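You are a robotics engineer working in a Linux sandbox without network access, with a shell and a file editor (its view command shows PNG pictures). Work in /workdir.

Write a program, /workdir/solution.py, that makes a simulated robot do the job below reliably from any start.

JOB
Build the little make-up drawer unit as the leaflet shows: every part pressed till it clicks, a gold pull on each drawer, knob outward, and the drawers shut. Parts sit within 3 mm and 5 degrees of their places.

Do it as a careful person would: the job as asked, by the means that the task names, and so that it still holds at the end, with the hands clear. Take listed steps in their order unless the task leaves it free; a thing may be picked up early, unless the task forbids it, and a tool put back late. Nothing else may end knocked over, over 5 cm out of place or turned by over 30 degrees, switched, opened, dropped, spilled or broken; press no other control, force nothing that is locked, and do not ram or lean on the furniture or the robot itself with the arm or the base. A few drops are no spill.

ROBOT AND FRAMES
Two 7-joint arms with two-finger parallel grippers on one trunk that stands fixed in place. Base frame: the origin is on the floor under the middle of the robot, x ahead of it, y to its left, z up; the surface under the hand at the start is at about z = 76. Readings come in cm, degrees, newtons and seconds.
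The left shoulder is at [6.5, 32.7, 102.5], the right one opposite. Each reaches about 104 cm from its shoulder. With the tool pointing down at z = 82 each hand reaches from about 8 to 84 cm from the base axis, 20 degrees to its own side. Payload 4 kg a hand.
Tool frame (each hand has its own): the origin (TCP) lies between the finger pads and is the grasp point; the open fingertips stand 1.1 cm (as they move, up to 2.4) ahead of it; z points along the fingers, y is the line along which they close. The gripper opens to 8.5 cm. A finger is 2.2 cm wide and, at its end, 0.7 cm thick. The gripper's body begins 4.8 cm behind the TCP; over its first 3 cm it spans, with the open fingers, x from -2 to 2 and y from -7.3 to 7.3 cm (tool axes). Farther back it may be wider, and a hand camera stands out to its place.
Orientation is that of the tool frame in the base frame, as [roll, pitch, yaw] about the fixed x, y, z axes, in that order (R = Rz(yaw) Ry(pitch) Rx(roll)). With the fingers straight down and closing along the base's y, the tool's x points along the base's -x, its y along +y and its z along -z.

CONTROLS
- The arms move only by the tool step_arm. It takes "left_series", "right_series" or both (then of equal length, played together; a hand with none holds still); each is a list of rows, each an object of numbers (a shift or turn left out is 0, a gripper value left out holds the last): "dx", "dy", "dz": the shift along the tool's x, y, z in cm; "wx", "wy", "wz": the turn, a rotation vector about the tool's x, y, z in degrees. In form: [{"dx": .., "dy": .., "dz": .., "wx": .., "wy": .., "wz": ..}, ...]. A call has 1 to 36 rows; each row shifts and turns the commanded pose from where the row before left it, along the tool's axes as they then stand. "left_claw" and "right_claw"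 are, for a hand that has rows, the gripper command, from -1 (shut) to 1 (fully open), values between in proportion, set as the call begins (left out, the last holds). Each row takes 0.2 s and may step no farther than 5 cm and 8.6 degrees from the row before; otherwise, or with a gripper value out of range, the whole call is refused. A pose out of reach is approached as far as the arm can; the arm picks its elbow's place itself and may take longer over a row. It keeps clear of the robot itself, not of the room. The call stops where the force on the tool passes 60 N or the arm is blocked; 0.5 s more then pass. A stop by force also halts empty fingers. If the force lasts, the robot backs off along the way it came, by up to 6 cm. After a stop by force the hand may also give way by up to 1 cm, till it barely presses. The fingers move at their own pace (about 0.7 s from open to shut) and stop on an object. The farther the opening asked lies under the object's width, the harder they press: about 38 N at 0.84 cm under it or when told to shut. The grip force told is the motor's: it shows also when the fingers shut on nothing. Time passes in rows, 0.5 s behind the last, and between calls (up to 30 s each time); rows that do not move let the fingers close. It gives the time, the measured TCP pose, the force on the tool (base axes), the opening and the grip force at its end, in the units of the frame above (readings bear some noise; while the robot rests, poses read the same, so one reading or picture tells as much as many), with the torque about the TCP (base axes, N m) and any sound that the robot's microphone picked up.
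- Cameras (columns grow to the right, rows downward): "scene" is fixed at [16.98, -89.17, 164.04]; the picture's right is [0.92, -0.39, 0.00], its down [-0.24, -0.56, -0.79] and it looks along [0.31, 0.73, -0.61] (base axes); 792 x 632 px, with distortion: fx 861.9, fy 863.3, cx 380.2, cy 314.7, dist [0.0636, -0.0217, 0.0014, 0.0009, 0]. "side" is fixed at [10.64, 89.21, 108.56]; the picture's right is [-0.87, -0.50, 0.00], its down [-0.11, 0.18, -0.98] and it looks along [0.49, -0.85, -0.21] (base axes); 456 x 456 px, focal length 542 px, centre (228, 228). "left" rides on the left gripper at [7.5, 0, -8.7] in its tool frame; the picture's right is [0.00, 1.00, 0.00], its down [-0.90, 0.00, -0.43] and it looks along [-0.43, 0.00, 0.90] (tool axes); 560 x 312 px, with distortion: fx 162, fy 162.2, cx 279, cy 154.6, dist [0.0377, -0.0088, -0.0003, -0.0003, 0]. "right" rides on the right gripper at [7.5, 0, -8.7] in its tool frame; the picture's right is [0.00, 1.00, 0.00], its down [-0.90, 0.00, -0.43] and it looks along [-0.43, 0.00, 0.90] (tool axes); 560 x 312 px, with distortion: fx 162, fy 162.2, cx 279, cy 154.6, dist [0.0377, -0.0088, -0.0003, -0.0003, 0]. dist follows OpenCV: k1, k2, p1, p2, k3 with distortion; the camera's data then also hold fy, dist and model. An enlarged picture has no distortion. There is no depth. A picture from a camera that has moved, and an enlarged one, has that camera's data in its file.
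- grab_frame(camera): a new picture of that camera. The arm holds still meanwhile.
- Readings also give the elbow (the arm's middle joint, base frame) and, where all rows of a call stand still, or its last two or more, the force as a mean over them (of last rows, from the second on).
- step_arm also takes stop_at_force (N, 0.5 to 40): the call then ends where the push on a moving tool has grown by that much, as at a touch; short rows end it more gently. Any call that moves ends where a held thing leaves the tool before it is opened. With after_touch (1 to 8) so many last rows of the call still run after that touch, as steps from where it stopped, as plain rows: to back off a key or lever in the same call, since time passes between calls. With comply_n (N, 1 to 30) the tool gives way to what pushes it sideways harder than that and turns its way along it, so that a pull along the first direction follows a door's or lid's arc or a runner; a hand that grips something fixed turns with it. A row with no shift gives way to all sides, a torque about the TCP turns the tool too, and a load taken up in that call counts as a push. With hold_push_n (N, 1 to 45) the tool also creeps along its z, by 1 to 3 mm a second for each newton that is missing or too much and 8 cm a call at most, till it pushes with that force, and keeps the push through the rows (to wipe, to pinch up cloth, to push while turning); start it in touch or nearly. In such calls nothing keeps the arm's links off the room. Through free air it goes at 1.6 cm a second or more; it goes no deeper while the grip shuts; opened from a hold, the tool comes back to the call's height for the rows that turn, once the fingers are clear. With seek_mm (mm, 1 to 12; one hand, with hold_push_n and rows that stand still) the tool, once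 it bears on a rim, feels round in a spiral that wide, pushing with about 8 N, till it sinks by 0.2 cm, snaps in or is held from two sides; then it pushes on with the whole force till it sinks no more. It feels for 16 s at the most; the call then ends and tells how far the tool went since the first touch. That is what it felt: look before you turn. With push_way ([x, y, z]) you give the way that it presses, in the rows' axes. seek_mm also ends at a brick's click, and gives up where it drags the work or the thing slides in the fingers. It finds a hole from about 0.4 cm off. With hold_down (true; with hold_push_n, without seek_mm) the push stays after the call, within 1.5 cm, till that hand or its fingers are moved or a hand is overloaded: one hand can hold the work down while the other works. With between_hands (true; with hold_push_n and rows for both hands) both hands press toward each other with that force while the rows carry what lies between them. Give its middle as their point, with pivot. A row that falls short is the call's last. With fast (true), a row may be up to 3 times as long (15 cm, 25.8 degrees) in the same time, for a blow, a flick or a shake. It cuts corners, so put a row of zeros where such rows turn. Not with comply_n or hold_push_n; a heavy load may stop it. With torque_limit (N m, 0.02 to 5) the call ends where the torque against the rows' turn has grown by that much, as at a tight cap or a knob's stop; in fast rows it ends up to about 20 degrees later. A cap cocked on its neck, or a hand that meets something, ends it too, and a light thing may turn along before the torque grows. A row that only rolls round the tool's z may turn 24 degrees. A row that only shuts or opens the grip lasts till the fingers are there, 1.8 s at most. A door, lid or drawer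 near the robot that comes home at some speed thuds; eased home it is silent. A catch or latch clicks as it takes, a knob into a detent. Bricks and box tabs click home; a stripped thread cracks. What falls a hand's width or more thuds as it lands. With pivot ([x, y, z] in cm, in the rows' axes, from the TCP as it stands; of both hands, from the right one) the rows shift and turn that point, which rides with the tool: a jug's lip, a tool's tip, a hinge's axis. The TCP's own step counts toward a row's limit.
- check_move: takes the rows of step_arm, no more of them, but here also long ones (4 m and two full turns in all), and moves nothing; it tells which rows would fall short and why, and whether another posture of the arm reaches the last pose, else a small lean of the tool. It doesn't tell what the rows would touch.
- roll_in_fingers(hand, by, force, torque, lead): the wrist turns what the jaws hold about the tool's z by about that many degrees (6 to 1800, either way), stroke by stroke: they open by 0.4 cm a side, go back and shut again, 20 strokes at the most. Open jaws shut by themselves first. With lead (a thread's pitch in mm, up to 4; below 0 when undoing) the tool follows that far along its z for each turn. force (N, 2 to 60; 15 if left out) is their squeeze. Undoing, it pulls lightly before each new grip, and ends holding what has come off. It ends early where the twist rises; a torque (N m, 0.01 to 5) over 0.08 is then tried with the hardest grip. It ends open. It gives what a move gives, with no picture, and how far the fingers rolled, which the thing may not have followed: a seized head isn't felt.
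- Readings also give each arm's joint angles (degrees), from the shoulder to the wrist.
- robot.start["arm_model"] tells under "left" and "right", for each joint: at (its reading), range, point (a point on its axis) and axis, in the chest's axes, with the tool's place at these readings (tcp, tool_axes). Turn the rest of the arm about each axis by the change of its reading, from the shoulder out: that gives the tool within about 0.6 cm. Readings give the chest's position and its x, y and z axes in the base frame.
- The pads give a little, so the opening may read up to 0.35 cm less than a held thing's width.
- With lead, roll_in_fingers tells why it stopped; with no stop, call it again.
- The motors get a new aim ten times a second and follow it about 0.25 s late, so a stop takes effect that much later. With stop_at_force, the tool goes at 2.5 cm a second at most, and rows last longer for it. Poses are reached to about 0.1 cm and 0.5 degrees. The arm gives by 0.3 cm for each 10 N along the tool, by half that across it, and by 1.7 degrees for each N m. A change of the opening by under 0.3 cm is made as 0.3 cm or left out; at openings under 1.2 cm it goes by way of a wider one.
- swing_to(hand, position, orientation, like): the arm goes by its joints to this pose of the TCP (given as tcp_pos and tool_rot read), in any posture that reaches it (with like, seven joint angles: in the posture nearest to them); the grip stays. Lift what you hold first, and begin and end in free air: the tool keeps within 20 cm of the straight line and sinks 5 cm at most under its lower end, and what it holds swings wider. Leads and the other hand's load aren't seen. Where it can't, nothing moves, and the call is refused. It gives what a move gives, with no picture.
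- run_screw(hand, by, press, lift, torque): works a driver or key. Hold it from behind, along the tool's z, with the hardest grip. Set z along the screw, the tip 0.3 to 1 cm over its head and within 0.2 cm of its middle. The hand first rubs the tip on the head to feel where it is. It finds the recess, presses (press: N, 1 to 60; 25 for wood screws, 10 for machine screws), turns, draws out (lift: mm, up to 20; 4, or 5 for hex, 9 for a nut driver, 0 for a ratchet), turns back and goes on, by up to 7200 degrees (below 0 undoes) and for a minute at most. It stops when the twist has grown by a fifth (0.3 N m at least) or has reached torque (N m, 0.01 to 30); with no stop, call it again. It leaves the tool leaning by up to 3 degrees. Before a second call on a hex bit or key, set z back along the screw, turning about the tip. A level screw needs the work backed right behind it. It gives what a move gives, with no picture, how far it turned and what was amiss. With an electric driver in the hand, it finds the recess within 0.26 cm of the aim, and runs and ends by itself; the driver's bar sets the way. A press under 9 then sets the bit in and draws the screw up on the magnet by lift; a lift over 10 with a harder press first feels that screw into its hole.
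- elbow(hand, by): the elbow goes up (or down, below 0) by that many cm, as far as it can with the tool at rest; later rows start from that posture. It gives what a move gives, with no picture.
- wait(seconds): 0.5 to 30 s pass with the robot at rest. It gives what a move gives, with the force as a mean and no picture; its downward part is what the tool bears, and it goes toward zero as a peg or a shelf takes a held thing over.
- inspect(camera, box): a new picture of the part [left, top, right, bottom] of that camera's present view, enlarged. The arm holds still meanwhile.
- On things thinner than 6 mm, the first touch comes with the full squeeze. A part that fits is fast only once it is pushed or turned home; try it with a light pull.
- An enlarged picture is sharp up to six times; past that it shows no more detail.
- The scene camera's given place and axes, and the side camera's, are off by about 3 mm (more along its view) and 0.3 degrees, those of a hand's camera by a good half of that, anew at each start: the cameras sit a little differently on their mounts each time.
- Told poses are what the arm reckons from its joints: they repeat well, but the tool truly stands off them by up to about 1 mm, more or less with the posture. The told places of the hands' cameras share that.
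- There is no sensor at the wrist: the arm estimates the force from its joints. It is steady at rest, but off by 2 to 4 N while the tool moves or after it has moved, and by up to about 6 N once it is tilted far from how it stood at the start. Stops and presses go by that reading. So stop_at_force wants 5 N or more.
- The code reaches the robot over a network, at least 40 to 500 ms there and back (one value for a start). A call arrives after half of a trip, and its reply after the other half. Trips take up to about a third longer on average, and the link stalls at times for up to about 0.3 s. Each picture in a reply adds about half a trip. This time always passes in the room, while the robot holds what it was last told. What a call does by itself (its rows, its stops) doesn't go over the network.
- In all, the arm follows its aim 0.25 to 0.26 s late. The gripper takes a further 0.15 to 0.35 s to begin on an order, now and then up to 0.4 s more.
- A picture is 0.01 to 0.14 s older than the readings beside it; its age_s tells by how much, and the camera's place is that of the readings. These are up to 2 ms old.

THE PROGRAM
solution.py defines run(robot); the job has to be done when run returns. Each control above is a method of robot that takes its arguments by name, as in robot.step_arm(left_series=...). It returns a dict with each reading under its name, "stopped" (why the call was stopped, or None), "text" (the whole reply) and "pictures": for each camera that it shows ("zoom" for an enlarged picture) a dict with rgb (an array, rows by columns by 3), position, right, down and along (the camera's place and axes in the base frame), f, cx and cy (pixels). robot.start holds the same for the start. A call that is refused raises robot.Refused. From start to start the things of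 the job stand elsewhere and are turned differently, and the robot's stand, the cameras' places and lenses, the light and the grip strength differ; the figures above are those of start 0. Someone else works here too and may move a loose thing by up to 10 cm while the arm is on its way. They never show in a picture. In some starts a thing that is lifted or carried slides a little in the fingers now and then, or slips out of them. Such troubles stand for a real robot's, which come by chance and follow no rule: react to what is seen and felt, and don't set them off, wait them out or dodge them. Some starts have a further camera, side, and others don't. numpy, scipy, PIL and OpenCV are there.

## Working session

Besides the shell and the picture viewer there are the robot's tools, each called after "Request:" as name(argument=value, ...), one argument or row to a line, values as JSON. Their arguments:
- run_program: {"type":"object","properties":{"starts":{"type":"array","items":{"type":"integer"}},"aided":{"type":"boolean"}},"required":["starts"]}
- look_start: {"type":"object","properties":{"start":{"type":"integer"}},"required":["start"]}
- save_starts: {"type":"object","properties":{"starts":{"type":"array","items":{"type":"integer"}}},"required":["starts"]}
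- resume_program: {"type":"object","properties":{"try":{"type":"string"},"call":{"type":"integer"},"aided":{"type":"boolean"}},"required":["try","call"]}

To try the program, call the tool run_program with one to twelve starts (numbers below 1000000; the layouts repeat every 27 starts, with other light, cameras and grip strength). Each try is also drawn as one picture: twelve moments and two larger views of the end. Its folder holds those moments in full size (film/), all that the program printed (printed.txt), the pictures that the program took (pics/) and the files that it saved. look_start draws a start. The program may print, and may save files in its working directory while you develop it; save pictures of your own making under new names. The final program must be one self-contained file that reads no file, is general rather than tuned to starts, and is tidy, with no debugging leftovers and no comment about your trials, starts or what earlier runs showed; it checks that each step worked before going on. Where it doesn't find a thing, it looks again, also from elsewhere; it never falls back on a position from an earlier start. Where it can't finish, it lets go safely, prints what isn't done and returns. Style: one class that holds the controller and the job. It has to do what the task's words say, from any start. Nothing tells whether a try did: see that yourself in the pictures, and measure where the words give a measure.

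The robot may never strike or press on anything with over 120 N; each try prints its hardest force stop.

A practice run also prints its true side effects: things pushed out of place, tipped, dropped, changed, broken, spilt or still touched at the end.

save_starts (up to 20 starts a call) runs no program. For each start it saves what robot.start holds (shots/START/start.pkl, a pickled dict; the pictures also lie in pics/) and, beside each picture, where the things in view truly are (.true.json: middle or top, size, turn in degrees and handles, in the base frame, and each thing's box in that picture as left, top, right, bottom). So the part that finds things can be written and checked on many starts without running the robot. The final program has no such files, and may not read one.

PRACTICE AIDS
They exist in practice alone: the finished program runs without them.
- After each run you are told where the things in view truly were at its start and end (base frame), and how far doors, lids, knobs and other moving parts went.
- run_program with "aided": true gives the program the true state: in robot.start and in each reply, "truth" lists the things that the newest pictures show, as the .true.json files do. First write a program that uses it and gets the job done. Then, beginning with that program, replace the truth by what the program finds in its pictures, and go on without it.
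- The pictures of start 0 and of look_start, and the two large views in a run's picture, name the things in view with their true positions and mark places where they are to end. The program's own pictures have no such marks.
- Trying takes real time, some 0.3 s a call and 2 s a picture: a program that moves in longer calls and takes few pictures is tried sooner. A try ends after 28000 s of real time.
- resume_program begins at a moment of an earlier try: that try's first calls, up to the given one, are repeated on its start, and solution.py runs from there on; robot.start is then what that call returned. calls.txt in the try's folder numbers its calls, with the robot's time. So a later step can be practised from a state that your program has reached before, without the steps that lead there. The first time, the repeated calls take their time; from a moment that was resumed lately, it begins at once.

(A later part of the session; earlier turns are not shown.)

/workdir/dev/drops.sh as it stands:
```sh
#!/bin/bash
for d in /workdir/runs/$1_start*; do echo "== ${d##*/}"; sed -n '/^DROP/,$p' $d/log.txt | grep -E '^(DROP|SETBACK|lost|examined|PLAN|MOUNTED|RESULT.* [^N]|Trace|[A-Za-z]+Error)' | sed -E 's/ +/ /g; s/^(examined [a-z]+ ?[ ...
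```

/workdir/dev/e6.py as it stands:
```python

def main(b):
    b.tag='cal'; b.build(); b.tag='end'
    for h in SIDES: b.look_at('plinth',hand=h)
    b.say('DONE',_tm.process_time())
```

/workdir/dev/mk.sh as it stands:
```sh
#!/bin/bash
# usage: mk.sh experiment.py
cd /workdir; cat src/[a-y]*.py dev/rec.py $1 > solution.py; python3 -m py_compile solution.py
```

View /workdir/start0/pics/000_scene.png

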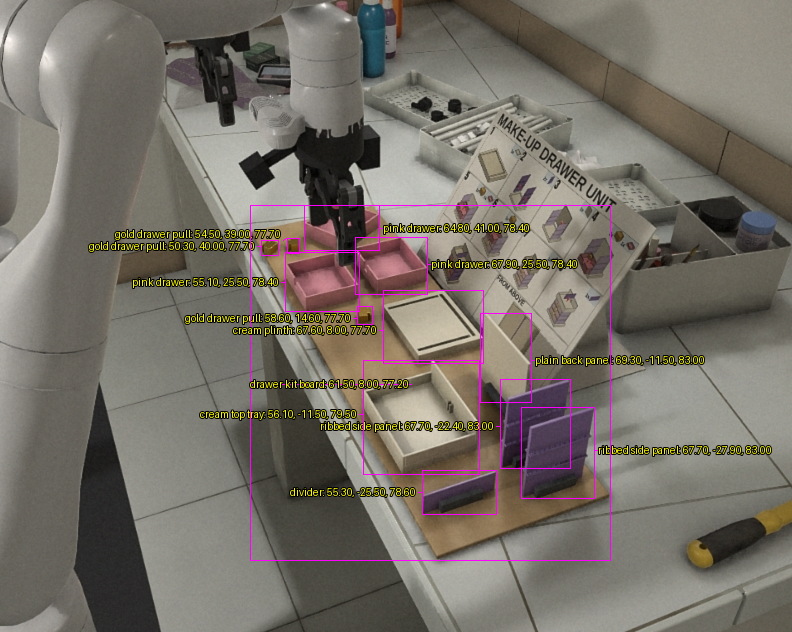

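Request:
run_program(
  starts=[145,146,147,148,149,150,151,152,153,154,155,156],
)

```text
start 145: the program ran to its end; ended at 884 s after 588 calls; force stops 0; side effects: none; picture: runs/039_start145/film.png
truly, at the start (base frame, cm): pink drawer middle [53.4, 18.9, 78.4], turned -169.0 degrees; pink drawer middle [67.9, 15.5, 78.4], turned -90.0 degrees; pink drawer middle [69.8, 37.0, 78.4], turned -16.0 degrees; ribbed side panel middle [67.7, -32.4, 83.0], turned -90.0 degrees; ribbed side panel middle [67.7, -37.9, 83.0], turned -90.0 degrees; plain back panel middle [69.3, -21.5, 83.0], turned -90.0 degrees; cream top tray middle [56.1, -21.5, 79.5], turned -90.0 degrees; divider middle [55.3, -35.5, 78.6], turned -90.0 degrees; gold drawer pull middle [51.6, 34.4, 77.7], turned -7.0 degrees; gold drawer pull middle [60.1, 30.0, 77.7], turned -21.0 degrees; gold drawer pull middle [57.1, 5.4, 77.7], turned 137.0 degrees; drawer kit board middle [61.5, -2.0, 77.2], turned -90.0 degrees; cream plinth middle [67.6, -2.0, 77.7], turned -90.0 degrees
truly, at the end (base frame, cm): pink drawer middle [67.5, -1.7, 87.0], turned -89.0 degrees; pink drawer middle [67.5, -1.6, 83.5], turned -89.0 degrees; pink drawer middle [67.5, -1.6, 80.0], turned -89.0 degrees; ribbed side panel middle [67.3, 4.1, 83.6], turned -89.0 degrees; ribbed side panel middle [67.4, -7.4, 83.6], turned -89.0 degrees; plain back panel middle [72.5, -1.6, 83.6], turned -89.0 degrees; cream top tray middle [67.9, -1.6, 91.3], turned -89.0 degrees; divider middle [67.9, -1.6, 91.8], turned -89.0 degrees; gold drawer pull middle [62.4, -1.6, 84.2], turned -90.0 degrees; gold drawer pull middle [62.4, -1.7, 80.7], turned -90.0 degrees; gold drawer pull middle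 [62.4, -1.8, 87.7], turned -89.0 degrees

start 146: the program ran to its end; ended at 1040 s after 588 calls; force stops 0; side effects: none; picture: runs/039_start146/film.png
truly, at the start (base frame, cm): pink drawer middle [51.9, 18.2, 78.4], turned 86.0 degrees; pink drawer middle [67.9, 15.5, 78.4], turned -90.0 degrees; pink drawer middle [58.3, 31.7, 78.4], turned 101.0 degrees; ribbed side panel middle [67.7, -32.4, 83.0], turned -90.0 degrees; ribbed side panel middle [67.7, -37.9, 83.0], turned -90.0 degrees; plain back panel middle [69.3, -21.5, 83.0], turned -90.0 degrees; cream top tray middle [58.9, -20.9, 79.5], turned -94.0 degrees; divider middle [55.3, -35.5, 78.6], turned -90.0 degrees; gold drawer pull middle [50.1, 27.9, 77.7], turned -8.0 degrees; gold drawer pull middle [67.5, 39.6, 77.2], turned 29.0 degrees; gold drawer pull middle [47.8, -2.3, 77.3], turned -18.0 degrees; drawer kit board middle [61.5, -2.0, 77.2], turned -90.0 degrees; cream plinth middle [67.6, -2.0, 77.7], turned -90.0 degrees; drawer kit leaflet middle [84.3, -2.0, 89.3], turned -90.0 degrees
truly, at the end (base frame, cm): pink drawer middle [67.1, -1.8, 83.5], turned -90.0 degrees; pink drawer middle [67.1, -1.8, 80.0], turned -90.0 degrees; pink drawer middle [67.1, -1.9, 87.0], turned -90.0 degrees; ribbed side panel middle [66.8, 3.9, 83.6], turned -90.0 degrees; ribbed side panel middle [66.9, -7.6, 83.6], turned -90.0 degrees; plain back panel middle [72.0, -1.8, 83.6], turned -90.0 degrees; cream top tray middle [67.5, -1.8, 91.3], turned -90.0 degrees; divider middle [67.5, -1.8, 91.8], turned -90.0 degrees; gold drawer pull middle [61.9, -1.9, 84.2], turned -90.0 degrees; gold drawer pull middle [61.9, -1.9, 87.7], turned -89.0 degrees; gold drawer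 pull middle [61.9, -1.9, 80.7], turned -90.0 degrees
truly, parts that move: third castor wheel turns from 0 (shut) to 360 (open) degrees: -0 at the start, -0 to -0 on the way, -0 at the end; third castor swivel turns from 0 (shut) to 360 (open) degrees: 0 at the start, 0 to 0 on the way, 0 at the end

start 147: the program ran to its end; ended at 886 s after 642 calls; force stops 0; side effects: none; picture: runs/039_start147/film.png
truly, at the start (base frame, cm): pink drawer middle [53.5, 15.0, 78.4], turned 177.0 degrees; pink drawer middle [67.9, 25.5, 78.4], turned -90.0 degrees; pink drawer middle [68.9, 42.8, 78.4], turned 93.0 degrees; ribbed side panel middle [67.7, -22.4, 83.0], turned -90.0 degrees; ribbed side panel middle [67.7, -27.9, 83.0], turned -90.0 degrees; plain back panel middle [69.3, -11.5, 83.0], turned -90.0 degrees; cream top tray middle [55.4, -15.9, 79.5], turned -95.0 degrees; divider middle [55.3, -25.5, 78.6], turned -90.0 degrees; gold drawer pull middle [49.5, 38.4, 77.7], turned -19.0 degrees; gold drawer pull middle [47.1, 29.2, 77.2], turned 110.0 degrees; gold drawer pull middle [58.7, 36.4, 77.7], turned 154.0 degrees; drawer kit board middle [61.5, 8.0, 77.2], turned -90.0 degrees; cream plinth middle [67.6, 8.0, 77.7], turned -90.0 degrees; drawer kit leaflet middle [84.3, 8.0, 89.3], turned -90.0 degrees
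truly, at the end (base frame, cm): pink drawer middle [67.2, 8.2, 80.0], turned -91.0 degrees; pink drawer middle [67.2, 8.3, 83.5], turned -91.0 degrees; pink drawer middle [67.2, 8.2, 87.0], turned -91.0 degrees; ribbed side panel middle [67.1, 14.0, 83.6], turned -91.0 degrees; ribbed side panel middle [67.0, 2.5, 83.6], turned -91.0 degrees; plain back panel middle [72.2, 8.1, 83.6], turned -91.0 degrees; cream top tray middle [67.6, 8.2, 91.3], turned -91.0 degrees; divider middle [67.6, 8.2, 91.8], turned -91.0 degrees; gold drawer pull middle [62.1, 8.3, 84.2], turned -91.0 degrees; gold drawer pull middle [62.1, 8.2, 87.7], turned -91.0 degrees; gold drawer pull middle [62.0, 8.3, 80.7], turned -90.0 degrees

start 148: the program ran to its end; ended at 870 s after 587 calls; force stops 0; side effects: none; picture: runs/039_start148/film.png
truly, at the start (base frame, cm): pink drawer middle [47.3, 11.5, 78.4], turned 89.0 degrees; pink drawer middle [62.9, 15.5, 78.4], turned -90.0 degrees; pink drawer middle [60.8, 33.7, 78.4], turned -154.0 degrees; ribbed side panel middle [62.7, -32.4, 83.0], turned -90.0 degrees; ribbed side panel middle [62.7, -37.9, 83.0], turned -90.0 degrees; plain back panel middle [64.3, -21.5, 83.0], turned -90.0 degrees; cream top tray middle [50.1, -20.4, 79.5], turned -146.0 degrees; divider middle [50.3, -35.5, 78.6], turned -90.0 degrees; gold drawer pull middle [49.9, 35.2, 77.7], turned -90.0 degrees; gold drawer pull middle [43.0, -0.9, 77.2], turned 168.0 degrees; gold drawer pull middle [45.5, 24.9, 77.7], turned -26.0 degrees; drawer kit board middle [56.5, -2.0, 77.2], turned -90.0 degrees; cream plinth middle [62.6, -2.0, 77.7], turned -90.0 degrees; drawer kit leaflet middle [79.3, -2.0, 89.3], turned -90.0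 degrees
truly, at the end (base frame, cm): pink drawer middle [62.6, -1.4, 83.5], turned -89.0 degrees; pink drawer middle [62.6, -1.5, 80.0], turned -88.0 degrees; pink drawer middle [62.6, -1.5, 87.0], turned -89.0 degrees; ribbed side panel middle [62.2, 4.3, 83.6], turned -88.0 degrees; ribbed side panel middle [62.5, -7.2, 83.6], turned -88.0 degrees; plain back panel middle [67.5, -1.3, 83.6], turned -89.0 degrees; cream top tray middle [63.0, -1.4, 91.3], turned -88.0 degrees; divider middle [63.0, -1.4, 91.8], turned -88.0 degrees; gold drawer pull middle [57.4, -1.6, 87.7], turned -89.0 degrees; gold drawer pull middle [57.4, -1.7, 80.7], turned -88.0 degrees; gold drawer pull middle [57.4, -1.5, 84.2], turned -89.0 degrees

start 149: the program ran to its end; ended at 741 s after 572 calls; force stops 0; side effects: none; picture: runs/039_start149/film.png
truly, at the start (base frame, cm): pink drawer middle [53.5, -8.0, 78.4], turned 130.0 degrees; pink drawer middle [68.2, 4.1, 78.4], turned 84.0 degrees; pink drawer middle [67.9, 20.0, 78.4], turned -90.0 degrees; ribbed side panel middle [67.7, -42.4, 83.0], turned -90.0 degrees; ribbed side panel middle [67.7, -47.9, 83.0], turned -90.0 degrees; plain back panel middle [69.3, -31.5, 83.0], turned -90.0 degrees; cream top tray middle [55.8, -32.2, 79.5], turned 6.0 degrees; divider middle [55.3, -45.5, 78.6], turned -90.0 degrees; gold drawer pull middle [58.2, 14.3, 77.7], turned 114.0 degrees; gold drawer pull middle [53.9, 28.8, 77.4], turned -141.0 degrees; gold drawer pull middle [57.4, 2.9, 77.7], turned -49.0 degrees; drawer kit board middle [61.5, -12.0, 77.2], turned -90.0 degrees; cream plinth middle [67.6, -12.0, 77.7], turned -90.0 degrees; drawer kit leaflet middle [84.3, -12.0, 89.3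], turned -90.0 degrees
truly, at the end (base frame, cm): pink drawer middle [67.2, -11.8, 80.0], turned -89.0 degrees; pink drawer middle [67.2, -11.8, 87.0], turned -89.0 degrees; pink drawer middle [67.2, -11.8, 83.5], turned -89.0 degrees; ribbed side panel middle [66.9, -6.0, 83.6], turned -89.0 degrees; ribbed side panel middle [67.0, -17.5, 83.6], turned -89.0 degrees; plain back panel middle [72.1, -11.7, 83.6], turned -89.0 degrees; cream top tray middle [67.6, -11.8, 91.3], turned -89.0 degrees; divider middle [67.6, -11.8, 91.8], turned -90.0 degrees; gold drawer pull middle [62.0, -11.9, 84.2], turned -90.0 degrees; gold drawer pull middle [62.0, -11.9, 87.7], turned -89.0 degrees; gold drawer pull middle [62.0, -11.8, 80.7], turned -89.0 degrees

start 150: the program ran to its end; ended at 1146 s after 644 calls; force stops 0; side effects: none; picture: runs/039_start150/film.png
truly, at the start (base frame, cm): pink drawer middle [55.1, 15.5, 78.4], turned -90.0 degrees; pink drawer middle [67.9, 15.5, 78.4], turned -90.0 degrees; pink drawer middle [62.0, 36.5, 78.4], turned -77.0 degrees; ribbed side panel middle [67.7, -32.4, 83.0], turned -90.0 degrees; ribbed side panel middle [67.7, -37.9, 83.0], turned -90.0 degrees; plain back panel middle [69.3, -21.5, 83.0], turned -90.0 degrees; cream top tray middle [56.5, -22.6, 79.5], turned 3.0 degrees; divider middle [55.3, -35.5, 78.6], turned -90.0 degrees; gold drawer pull middle [52.5, 5.1, 77.7], turned 66.0 degrees; gold drawer pull middle [48.2, 27.8, 77.3], turned 69.0 degrees; gold drawer pull middle [54.6, -0.1, 77.7], turned 65.0 degrees; drawer kit board middle [61.5, -2.0, 77.2], turned -90.0 degrees; cream plinth middle [67.6, -2.0, 77.7], turned -90.0 degrees; drawer kit leaflet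 middle [84.3, -2.0, 89.3], turned -90.0 degrees
truly, at the end (base frame, cm): pink drawer middle [67.4, -1.7, 80.0], turned -90.0 degrees; pink drawer middle [67.4, -1.7, 83.5], turned -90.0 degrees; pink drawer middle [67.4, -1.8, 87.0], turned -90.0 degrees; ribbed side panel middle [67.2, 4.0, 83.6], turned -90.0 degrees; ribbed side panel middle [67.2, -7.5, 83.6], turned -89.0 degrees; plain back panel middle [72.3, -1.7, 83.6], turned -90.0 degrees; cream top tray middle [67.8, -1.8, 91.3], turned -90.0 degrees; divider middle [67.8, -1.8, 91.8], turned -90.0 degrees; gold drawer pull middle [62.2, -1.8, 84.2], turned -89.0 degrees; gold drawer pull middle [62.2, -1.8, 87.7], turned -89.0 degrees; gold drawer pull middle [62.2, -1.7, 80.7], turned -90.0 degrees

start 151: the program ran to its end; ended at 842 s after 601 calls; force stops 0; side effects: none; picture: runs/039_start151/film.png
truly, at the start (base frame, cm): pink drawer middle [52.9, 0.4, 78.4], turned 172.0 degrees; pink drawer middle [67.9, 5.5, 78.4], turned -90.0 degrees; pink drawer middle [66.5, 21.9, 78.4], turned 43.0 degrees; ribbed side panel middle [67.7, -42.4, 83.0], turned -90.0 degrees; ribbed side panel middle [67.7, -47.9, 83.0], turned -90.0 degrees; plain back panel middle [69.3, -31.5, 83.0], turned -90.0 degrees; cream top tray middle [53.6, -14.6, 79.5], turned -179.0 degrees; divider middle [55.3, -45.5, 78.6], turned -90.0 degrees; gold drawer pull middle [52.0, 25.1, 77.7], turned -20.0 degrees; gold drawer pull middle [47.0, 14.3, 77.1], turned 90.0 degrees; gold drawer pull middle [56.6, 11.3, 77.7], turned 12.0 degrees; drawer kit board middle [61.5, -12.0, 77.2], turned -90.0 degrees
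truly, at the end (base frame, cm): pink drawer middle [67.3, -11.8, 80.0], turned -89.0 degrees; pink drawer middle [67.3, -11.8, 83.5], turned -89.0 degrees; pink drawer middle [67.3, -11.7, 87.0], turned -89.0 degrees; ribbed side panel middle [67.0, -6.0, 83.6], turned -89.0 degrees; ribbed side panel middle [67.2, -17.5, 83.6], turned -89.0 degrees; plain back panel middle [72.3, -11.6, 83.6], turned -89.0 degrees; cream top tray middle [67.7, -11.7, 91.3], turned -89.0 degrees; divider middle [67.7, -11.7, 91.8], turned -89.0 degrees; gold drawer pull middle [62.1, -11.8, 84.2], turned -89.0 degrees; gold drawer pull middle [62.1, -11.8, 87.7], turned -89.0 degrees; gold drawer pull middle [62.1, -11.8, 80.7], turned -89.0 degrees

start 152: the program ran to its end; ended at 848 s after 631 calls; force stops 0; side effects: none; picture: runs/039_start152/film.png
truly, at the start (base frame, cm): pink drawer middle [55.4, -13.2, 78.4], turned -83.0 degrees; pink drawer middle [62.0, 2.6, 78.4], turned -13.0 degrees; pink drawer middle [67.9, 24.2, 78.4], turned 22.0 degrees; ribbed side panel middle [67.7, -42.4, 83.0], turned -90.0 degrees; ribbed side panel middle [67.7, -47.9, 83.0], turned -90.0 degrees; plain back panel middle [69.3, -31.5, 83.0], turned -90.0 degrees; cream top tray middle [59.3, -29.1, 79.5], turned 175.0 degrees; divider middle [55.3, -45.5, 78.6], turned -90.0 degrees; gold drawer pull middle [49.3, 28.6, 77.5], turned 42.0 degrees; gold drawer pull middle [54.7, 26.4, 77.7], turned -143.0 degrees; gold drawer pull middle [68.0, 14.9, 77.7], turned -138.0 degrees; drawer kit board middle [61.5, -12.0, 77.2], turned -90.0 degrees; cream plinth middle [67.6, -12.0, 77.7], turned -90.0 degrees; drawer kit leaflet middle [84.3, -12.0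, 89.3], turned -90.0 degrees
truly, at the end (base frame, cm): pink drawer middle [67.4, -11.5, 80.0], turned -90.0 degrees; pink drawer middle [67.4, -11.5, 83.5], turned -90.0 degrees; pink drawer middle [67.4, -11.6, 87.0], turned -90.0 degrees; ribbed side panel middle [67.3, -5.8, 83.6], turned -90.0 degrees; ribbed side panel middle [67.2, -17.3, 83.6], turned -90.0 degrees; plain back panel middle [72.4, -11.5, 83.6], turned -90.0 degrees; cream top tray middle [67.8, -11.5, 91.3], turned -90.0 degrees; divider middle [67.8, -11.5, 91.8], turned -90.0 degrees; gold drawer pull middle [62.2, -11.6, 87.7], turned -90.0 degrees; gold drawer pull middle [62.2, -11.5, 84.2], turned -91.0 degrees; gold drawer pull middle [62.2, -11.5, 80.7], turned -91.0 degrees

start 153: the program ran to its end; ended at 723 s after 567 calls; force stops 0; side effects: none; picture: runs/039_start153/film.png
truly, at the start (base frame, cm): pink drawer middle [48.4, 1.9, 78.4], turned -59.0 degrees; pink drawer middle [62.9, 15.5, 78.4], turned -90.0 degrees; pink drawer middle [62.2, 33.2, 78.4], turned -54.0 degrees; ribbed side panel middle [62.7, -32.3, 83.0], turned -90.0 degrees; ribbed side panel middle [62.7, -37.8, 83.0], turned -90.0 degrees; plain back panel middle [64.3, -21.5, 83.0], turned -90.0 degrees; cream top tray middle [52.3, -19.0, 79.5], turned 171.0 degrees; divider middle [50.3, -35.5, 78.6], turned -90.0 degrees; gold drawer pull middle [51.2, 38.9, 77.4], turned -60.0 degrees; gold drawer pull middle [48.7, 26.2, 77.7], turned 171.0 degrees; gold drawer pull middle [52.6, 17.3, 77.7], turned -46.0 degrees; drawer kit board middle [56.5, -2.0, 77.2], turned -90.0 degrees; cream plinth middle [62.6, -2.0, 77.7], turned -90.0 degrees
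truly, at the end (base frame, cm): pink drawer middle [62.2, -1.9, 80.0], turned -89.0 degrees; pink drawer middle [62.2, -1.9, 83.5], turned -89.0 degrees; pink drawer middle [62.2, -2.0, 87.0], turned -89.0 degrees; ribbed side panel middle [61.9, 3.8, 83.6], turned -89.0 degrees; ribbed side panel middle [62.1, -7.7, 83.6], turned -89.0 degrees; plain back panel middle [67.2, -1.9, 83.6], turned -89.0 degrees; cream top tray middle [62.6, -2.0, 91.3], turned -89.0 degrees; divider middle [62.6, -2.0, 91.8], turned -89.0 degrees; gold drawer pull middle [57.0, -2.1, 87.7], turned -89.0 degrees; gold drawer pull middle [57.0, -2.0, 84.2], turned -88.0 degrees; gold drawer pull middle [57.0, -2.0, 80.7], turned -89.0 degrees

start 154: the program ran to its end; ended at 988 s after 612 calls; force stops 0; side effects: none; picture: runs/039_start154/film.png
truly, at the start (base frame, cm): pink drawer middle [55.1, 10.5, 78.4], turned -90.0 degrees; pink drawer middle [67.9, 10.5, 78.4], turned -90.0 degrees; pink drawer middle [66.3, 30.5, 78.4], turned -156.0 degrees; ribbed side panel middle [67.7, -37.4, 83.0], turned -90.0 degrees; ribbed side panel middle [67.7, -42.9, 83.0], turned -90.0 degrees; plain back panel middle [69.3, -26.5, 83.0], turned -90.0 degrees; cream top tray middle [56.1, -26.5, 79.5], turned -90.0 degrees; divider middle [55.3, -40.5, 78.6], turned -90.0 degrees; gold drawer pull middle [51.4, 18.7, 77.7], turned -92.0 degrees; gold drawer pull middle [57.0, -3.5, 77.7], turned -161.0 degrees; gold drawer pull middle [52.8, -11.9, 77.7], turned 4.0 degrees; drawer kit board middle [61.5, -7.0, 77.2], turned -90.0 degrees; cream plinth middle [67.6, -7.0, 77.7], turned -90.0 degrees
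truly, at the end (base frame, cm): pink drawer middle [67.3, -6.8, 83.5], turned -90.0 degrees; pink drawer middle [67.3, -6.7, 80.0], turned -90.0 degrees; pink drawer middle [67.3, -6.7, 87.0], turned -90.0 degrees; ribbed side panel middle [67.1, -0.9, 83.6], turned -89.0 degrees; ribbed side panel middle [67.2, -12.4, 83.6], turned -90.0 degrees; plain back panel middle [72.3, -6.7, 83.6], turned -90.0 degrees; cream top tray middle [67.7, -6.7, 91.3], turned -90.0 degrees; divider middle [67.7, -6.7, 91.8], turned -90.0 degrees; gold drawer pull middle [62.1, -6.8, 84.2], turned -90.0 degrees; gold drawer pull middle [62.1, -6.7, 80.7], turned -90.0 degrees; gold drawer pull middle [62.1, -6.7, 87.7], turned -90.0 degrees

start 155: the program ran to its end; ended at 958 s after 569 calls; force stops 0; side effects: none; picture: runs/039_start155/film.png
truly, at the start (base frame, cm): pink drawer middle [58.5, 10.6, 78.4], turned -15.0 degrees; pink drawer middle [72.9, 15.5, 78.4], turned -90.0 degrees; pink drawer middle [72.9, 30.0, 78.4], turned -90.0 degrees; ribbed side panel middle [72.7, -32.4, 83.0], turned -90.0 degrees; ribbed side panel middle [72.7, -37.9, 83.0], turned -90.0 degrees; plain back panel middle [74.3, -21.5, 83.0], turned -90.0 degrees; cream top tray middle [61.1, -21.5, 79.5], turned -90.0 degrees; divider middle [60.3, -35.5, 78.6], turned -90.0 degrees; gold drawer pull middle [54.5, 32.0, 77.7], turned 49.0 degrees; gold drawer pull middle [65.2, 35.2, 77.7], turned -52.0 degrees; gold drawer pull middle [61.6, 25.2, 77.7], turned -114.0 degrees; drawer kit board middle [66.5, -2.0, 77.2], turned -90.0 degrees; cream plinth middle [72.6, -2.0, 77.7], turned -90.0 degrees
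truly, at the end (base frame, cm): pink drawer middle [72.3, -1.8, 80.0], turned -89.0 degrees; pink drawer middle [72.3, -1.8, 83.5], turned -89.0 degrees; pink drawer middle [72.4, -1.9, 87.0], turned -89.0 degrees; ribbed side panel middle [72.1, 3.9, 83.6], turned -89.0 degrees; ribbed side panel middle [72.2, -7.6, 83.6], turned -89.0 degrees; plain back panel middle [77.3, -1.7, 83.6], turned -89.0 degrees; cream top tray middle [72.8, -1.8, 91.3], turned -89.0 degrees; divider middle [72.8, -1.8, 91.8], turned -89.0 degrees; gold drawer pull middle [67.2, -1.9, 84.2], turned -89.0 degrees; gold drawer pull middle [67.2, -1.9, 87.7], turned -89.0 degrees; gold drawer pull middle [67.2, -1.9, 80.7], turned -89.0 degrees

start 156: the program ran to its end; ended at 946 s after 580 calls; force stops 0; side effects: none; picture: runs/039_start156/film.png
truly, at the start (base frame, cm): pink drawer middle [57.1, 21.9, 78.4], turned -83.0 degrees; pink drawer middle [72.9, 20.5, 78.4], turned -90.0 degrees; pink drawer middle [70.5, 35.7, 78.4], turned 86.0 degrees; ribbed side panel middle [72.7, -27.4, 83.0], turned -90.0 degrees; ribbed side panel middle [72.7, -32.9, 83.0], turned -90.0 degrees; plain back panel middle [74.3, -16.5, 83.0], turned -90.0 degrees; cream top tray middle [61.1, -16.5, 79.5], turned -90.0 degrees; divider middle [60.3, -30.5, 78.6], turned -90.0 degrees; gold drawer pull middle [56.7, 39.2, 77.7], turned -157.0 degrees; gold drawer pull middle [62.0, 40.7, 77.7], turned -85.0 degrees; gold drawer pull middle [57.6, 5.6, 77.7], turned 56.0 degrees; drawer kit board middle [66.5, 3.0, 77.2], turned -90.0 degrees; cream plinth middle [72.6, 3.0, 77.7], turned -90.0 degrees; drawer kit leaflet middle [89.3, 3.0, 89.3], turned -90.0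 degrees
truly, at the end (base frame, cm): pink drawer middle [72.2, 3.3, 83.5], turned -89.0 degrees; pink drawer middle [72.2, 3.2, 80.0], turned -89.0 degrees; pink drawer middle [72.2, 3.1, 87.0], turned -89.0 degrees; ribbed side panel middle [71.8, 8.9, 83.6], turned -89.0 degrees; ribbed side panel middle [72.1, -2.6, 83.6], turned -88.0 degrees; plain back panel middle [77.1, 3.3, 83.6], turned -89.0 degrees; cream top tray middle [72.6, 3.2, 91.3], turned -89.0 degrees; divider middle [72.6, 3.2, 91.8], turned -89.0 degrees; gold drawer pull middle [67.0, 3.2, 84.2], turned -89.0 degrees; gold drawer pull middle [67.0, 3.0, 87.7], turned -89.0 degrees; gold drawer pull middle [67.0, 3.1, 80.7], turned -89.0 degrees
```

```bash
cd /workdir; cmp solution.py runs/039_start145/solution.py && echo same; head -c 1200 runs/039_start145/calls.txt; echo; for d in runs/039_start*; do echo "${d##*/} printed:[$(cat $d/printed.txt | head -c 200)] snap:$(grep -ci 'snap\|click' $d/calls.txt) thud:$(grep -ci thud $d/calls.txt) left:$(grep -ci 'left the tool' $d/calls.txt)"; done; ls runs/039_start145 runs/039_start145/film; cut -d' ' -f3- runs/039_start147/calls.txt | sed -E 's/[-0-9.]+/N/g' | sort | uniq -c | sort -rn | head -20
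```

```text
same
1 7.4 s swing_to
2 14.8 s swing_to
3 15.0 s check_move
4 17.6 s step_arm
5 20.1 s step_arm
6 20.3 s inspect
7 23.0 s step_arm
8 23.2 s inspect
9 25.5 s step_arm
10 25.7 s inspect
11 26.1 s check_move
12 29.7 s step_arm
13 32.1 s step_arm
14 32.4 s inspect
15 35.0 s step_arm
16 35.3 s inspect
17 37.5 s step_arm
18 37.8 s inspect
19 38.2 s check_move
20 40.5 s step_arm
21 40.8 s inspect
22 41.2 s check_move
23 44.0 s step_arm
24 44.2 s inspect
25 44.6 s check_move
26 48.1 s step_arm
27 48.4 s check_move
28 52.0 s step_arm
29 52.2 s inspect
30 52.6 s check_move
31 55.3 s step_arm
32 55.6 s inspect
33 56.2 s check_move
34 59.0 s step_arm
35 59.2 s inspect
36 59.6 s check_move
37 62.4 s step_arm
38 62.6 s inspect
39 63.0 s check_move
40 67.0 s step_arm
41 67.2 s check_move
42 70.7 s step_arm
43 71.0 s inspect
44 71.4 s check_move
45 74.2 s step_arm
46 74.4 s inspect
47 77.6 s check_move
48 81.5 s step_arm
49 81.8 s check_move
50 86.0 s step_arm
51 86.2 s inspect
52 86.6 s check_move
53 88.9 s step_arm
54 89.2 s inspect
55 89.8 s check_move
56 92.6 s step_arm
57 92.8 s inspect
58 93.2 s check_move
59 95.6 s step_arm
60 95.9 s inspect
61 96.8 s check_move
62 99.2 s step_arm
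63 99.5 s insp
039_start145 printed:[] snap:0 thud:0 left:0
039_start146 printed:[] snap:0 thud:0 left:0
039_start147 printed:[] snap:0 thud:0 left:0
039_start148 printed:[] snap:0 thud:0 left:0
039_start149 printed:[] snap:0 thud:0 left:0
039_start150 printed:[] snap:0 thud:0 left:0
039_start151 printed:[] snap:0 thud:0 left:0
039_start152 printed:[] snap:0 thud:0 left:0
039_start153 printed:[] snap:0 thud:0 left:0
039_start154 printed:[] snap:0 thud:0 left:0
039_start155 printed:[] snap:0 thud:0 left:0
039_start156 printed:[] snap:0 thud:0 left:0
runs/039_start145:
calls.txt
film
film.png
pics
printed.txt
solution.py

runs/039_start145/film:
00_0s.png
01_38s.png
02_67s.png
03_107s.png
04_160s.png
05_207s.png
06_290s.png
07_358s.png
08_494s.png
09_687s.png
10_763s.png
11_884s.png
    322 s step_arm
    204 s inspect
    110 s check_move
      6 s swing_to
```

View /workdir/runs/039_start150/film.png

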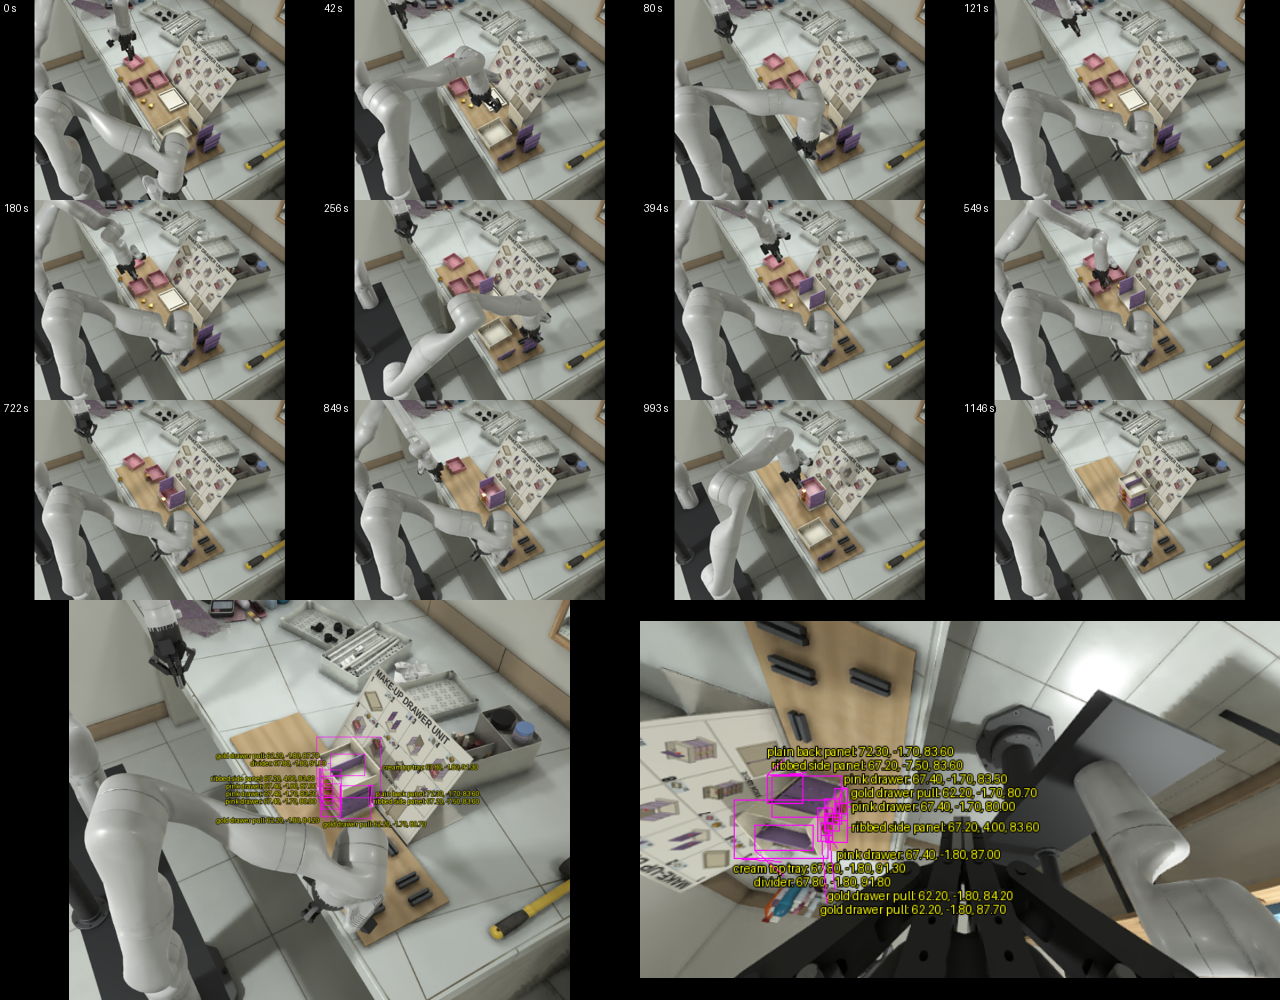

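```bash
cd /workdir && bash dev/mk.sh dev/e6.py
```

```text
(no output)
```

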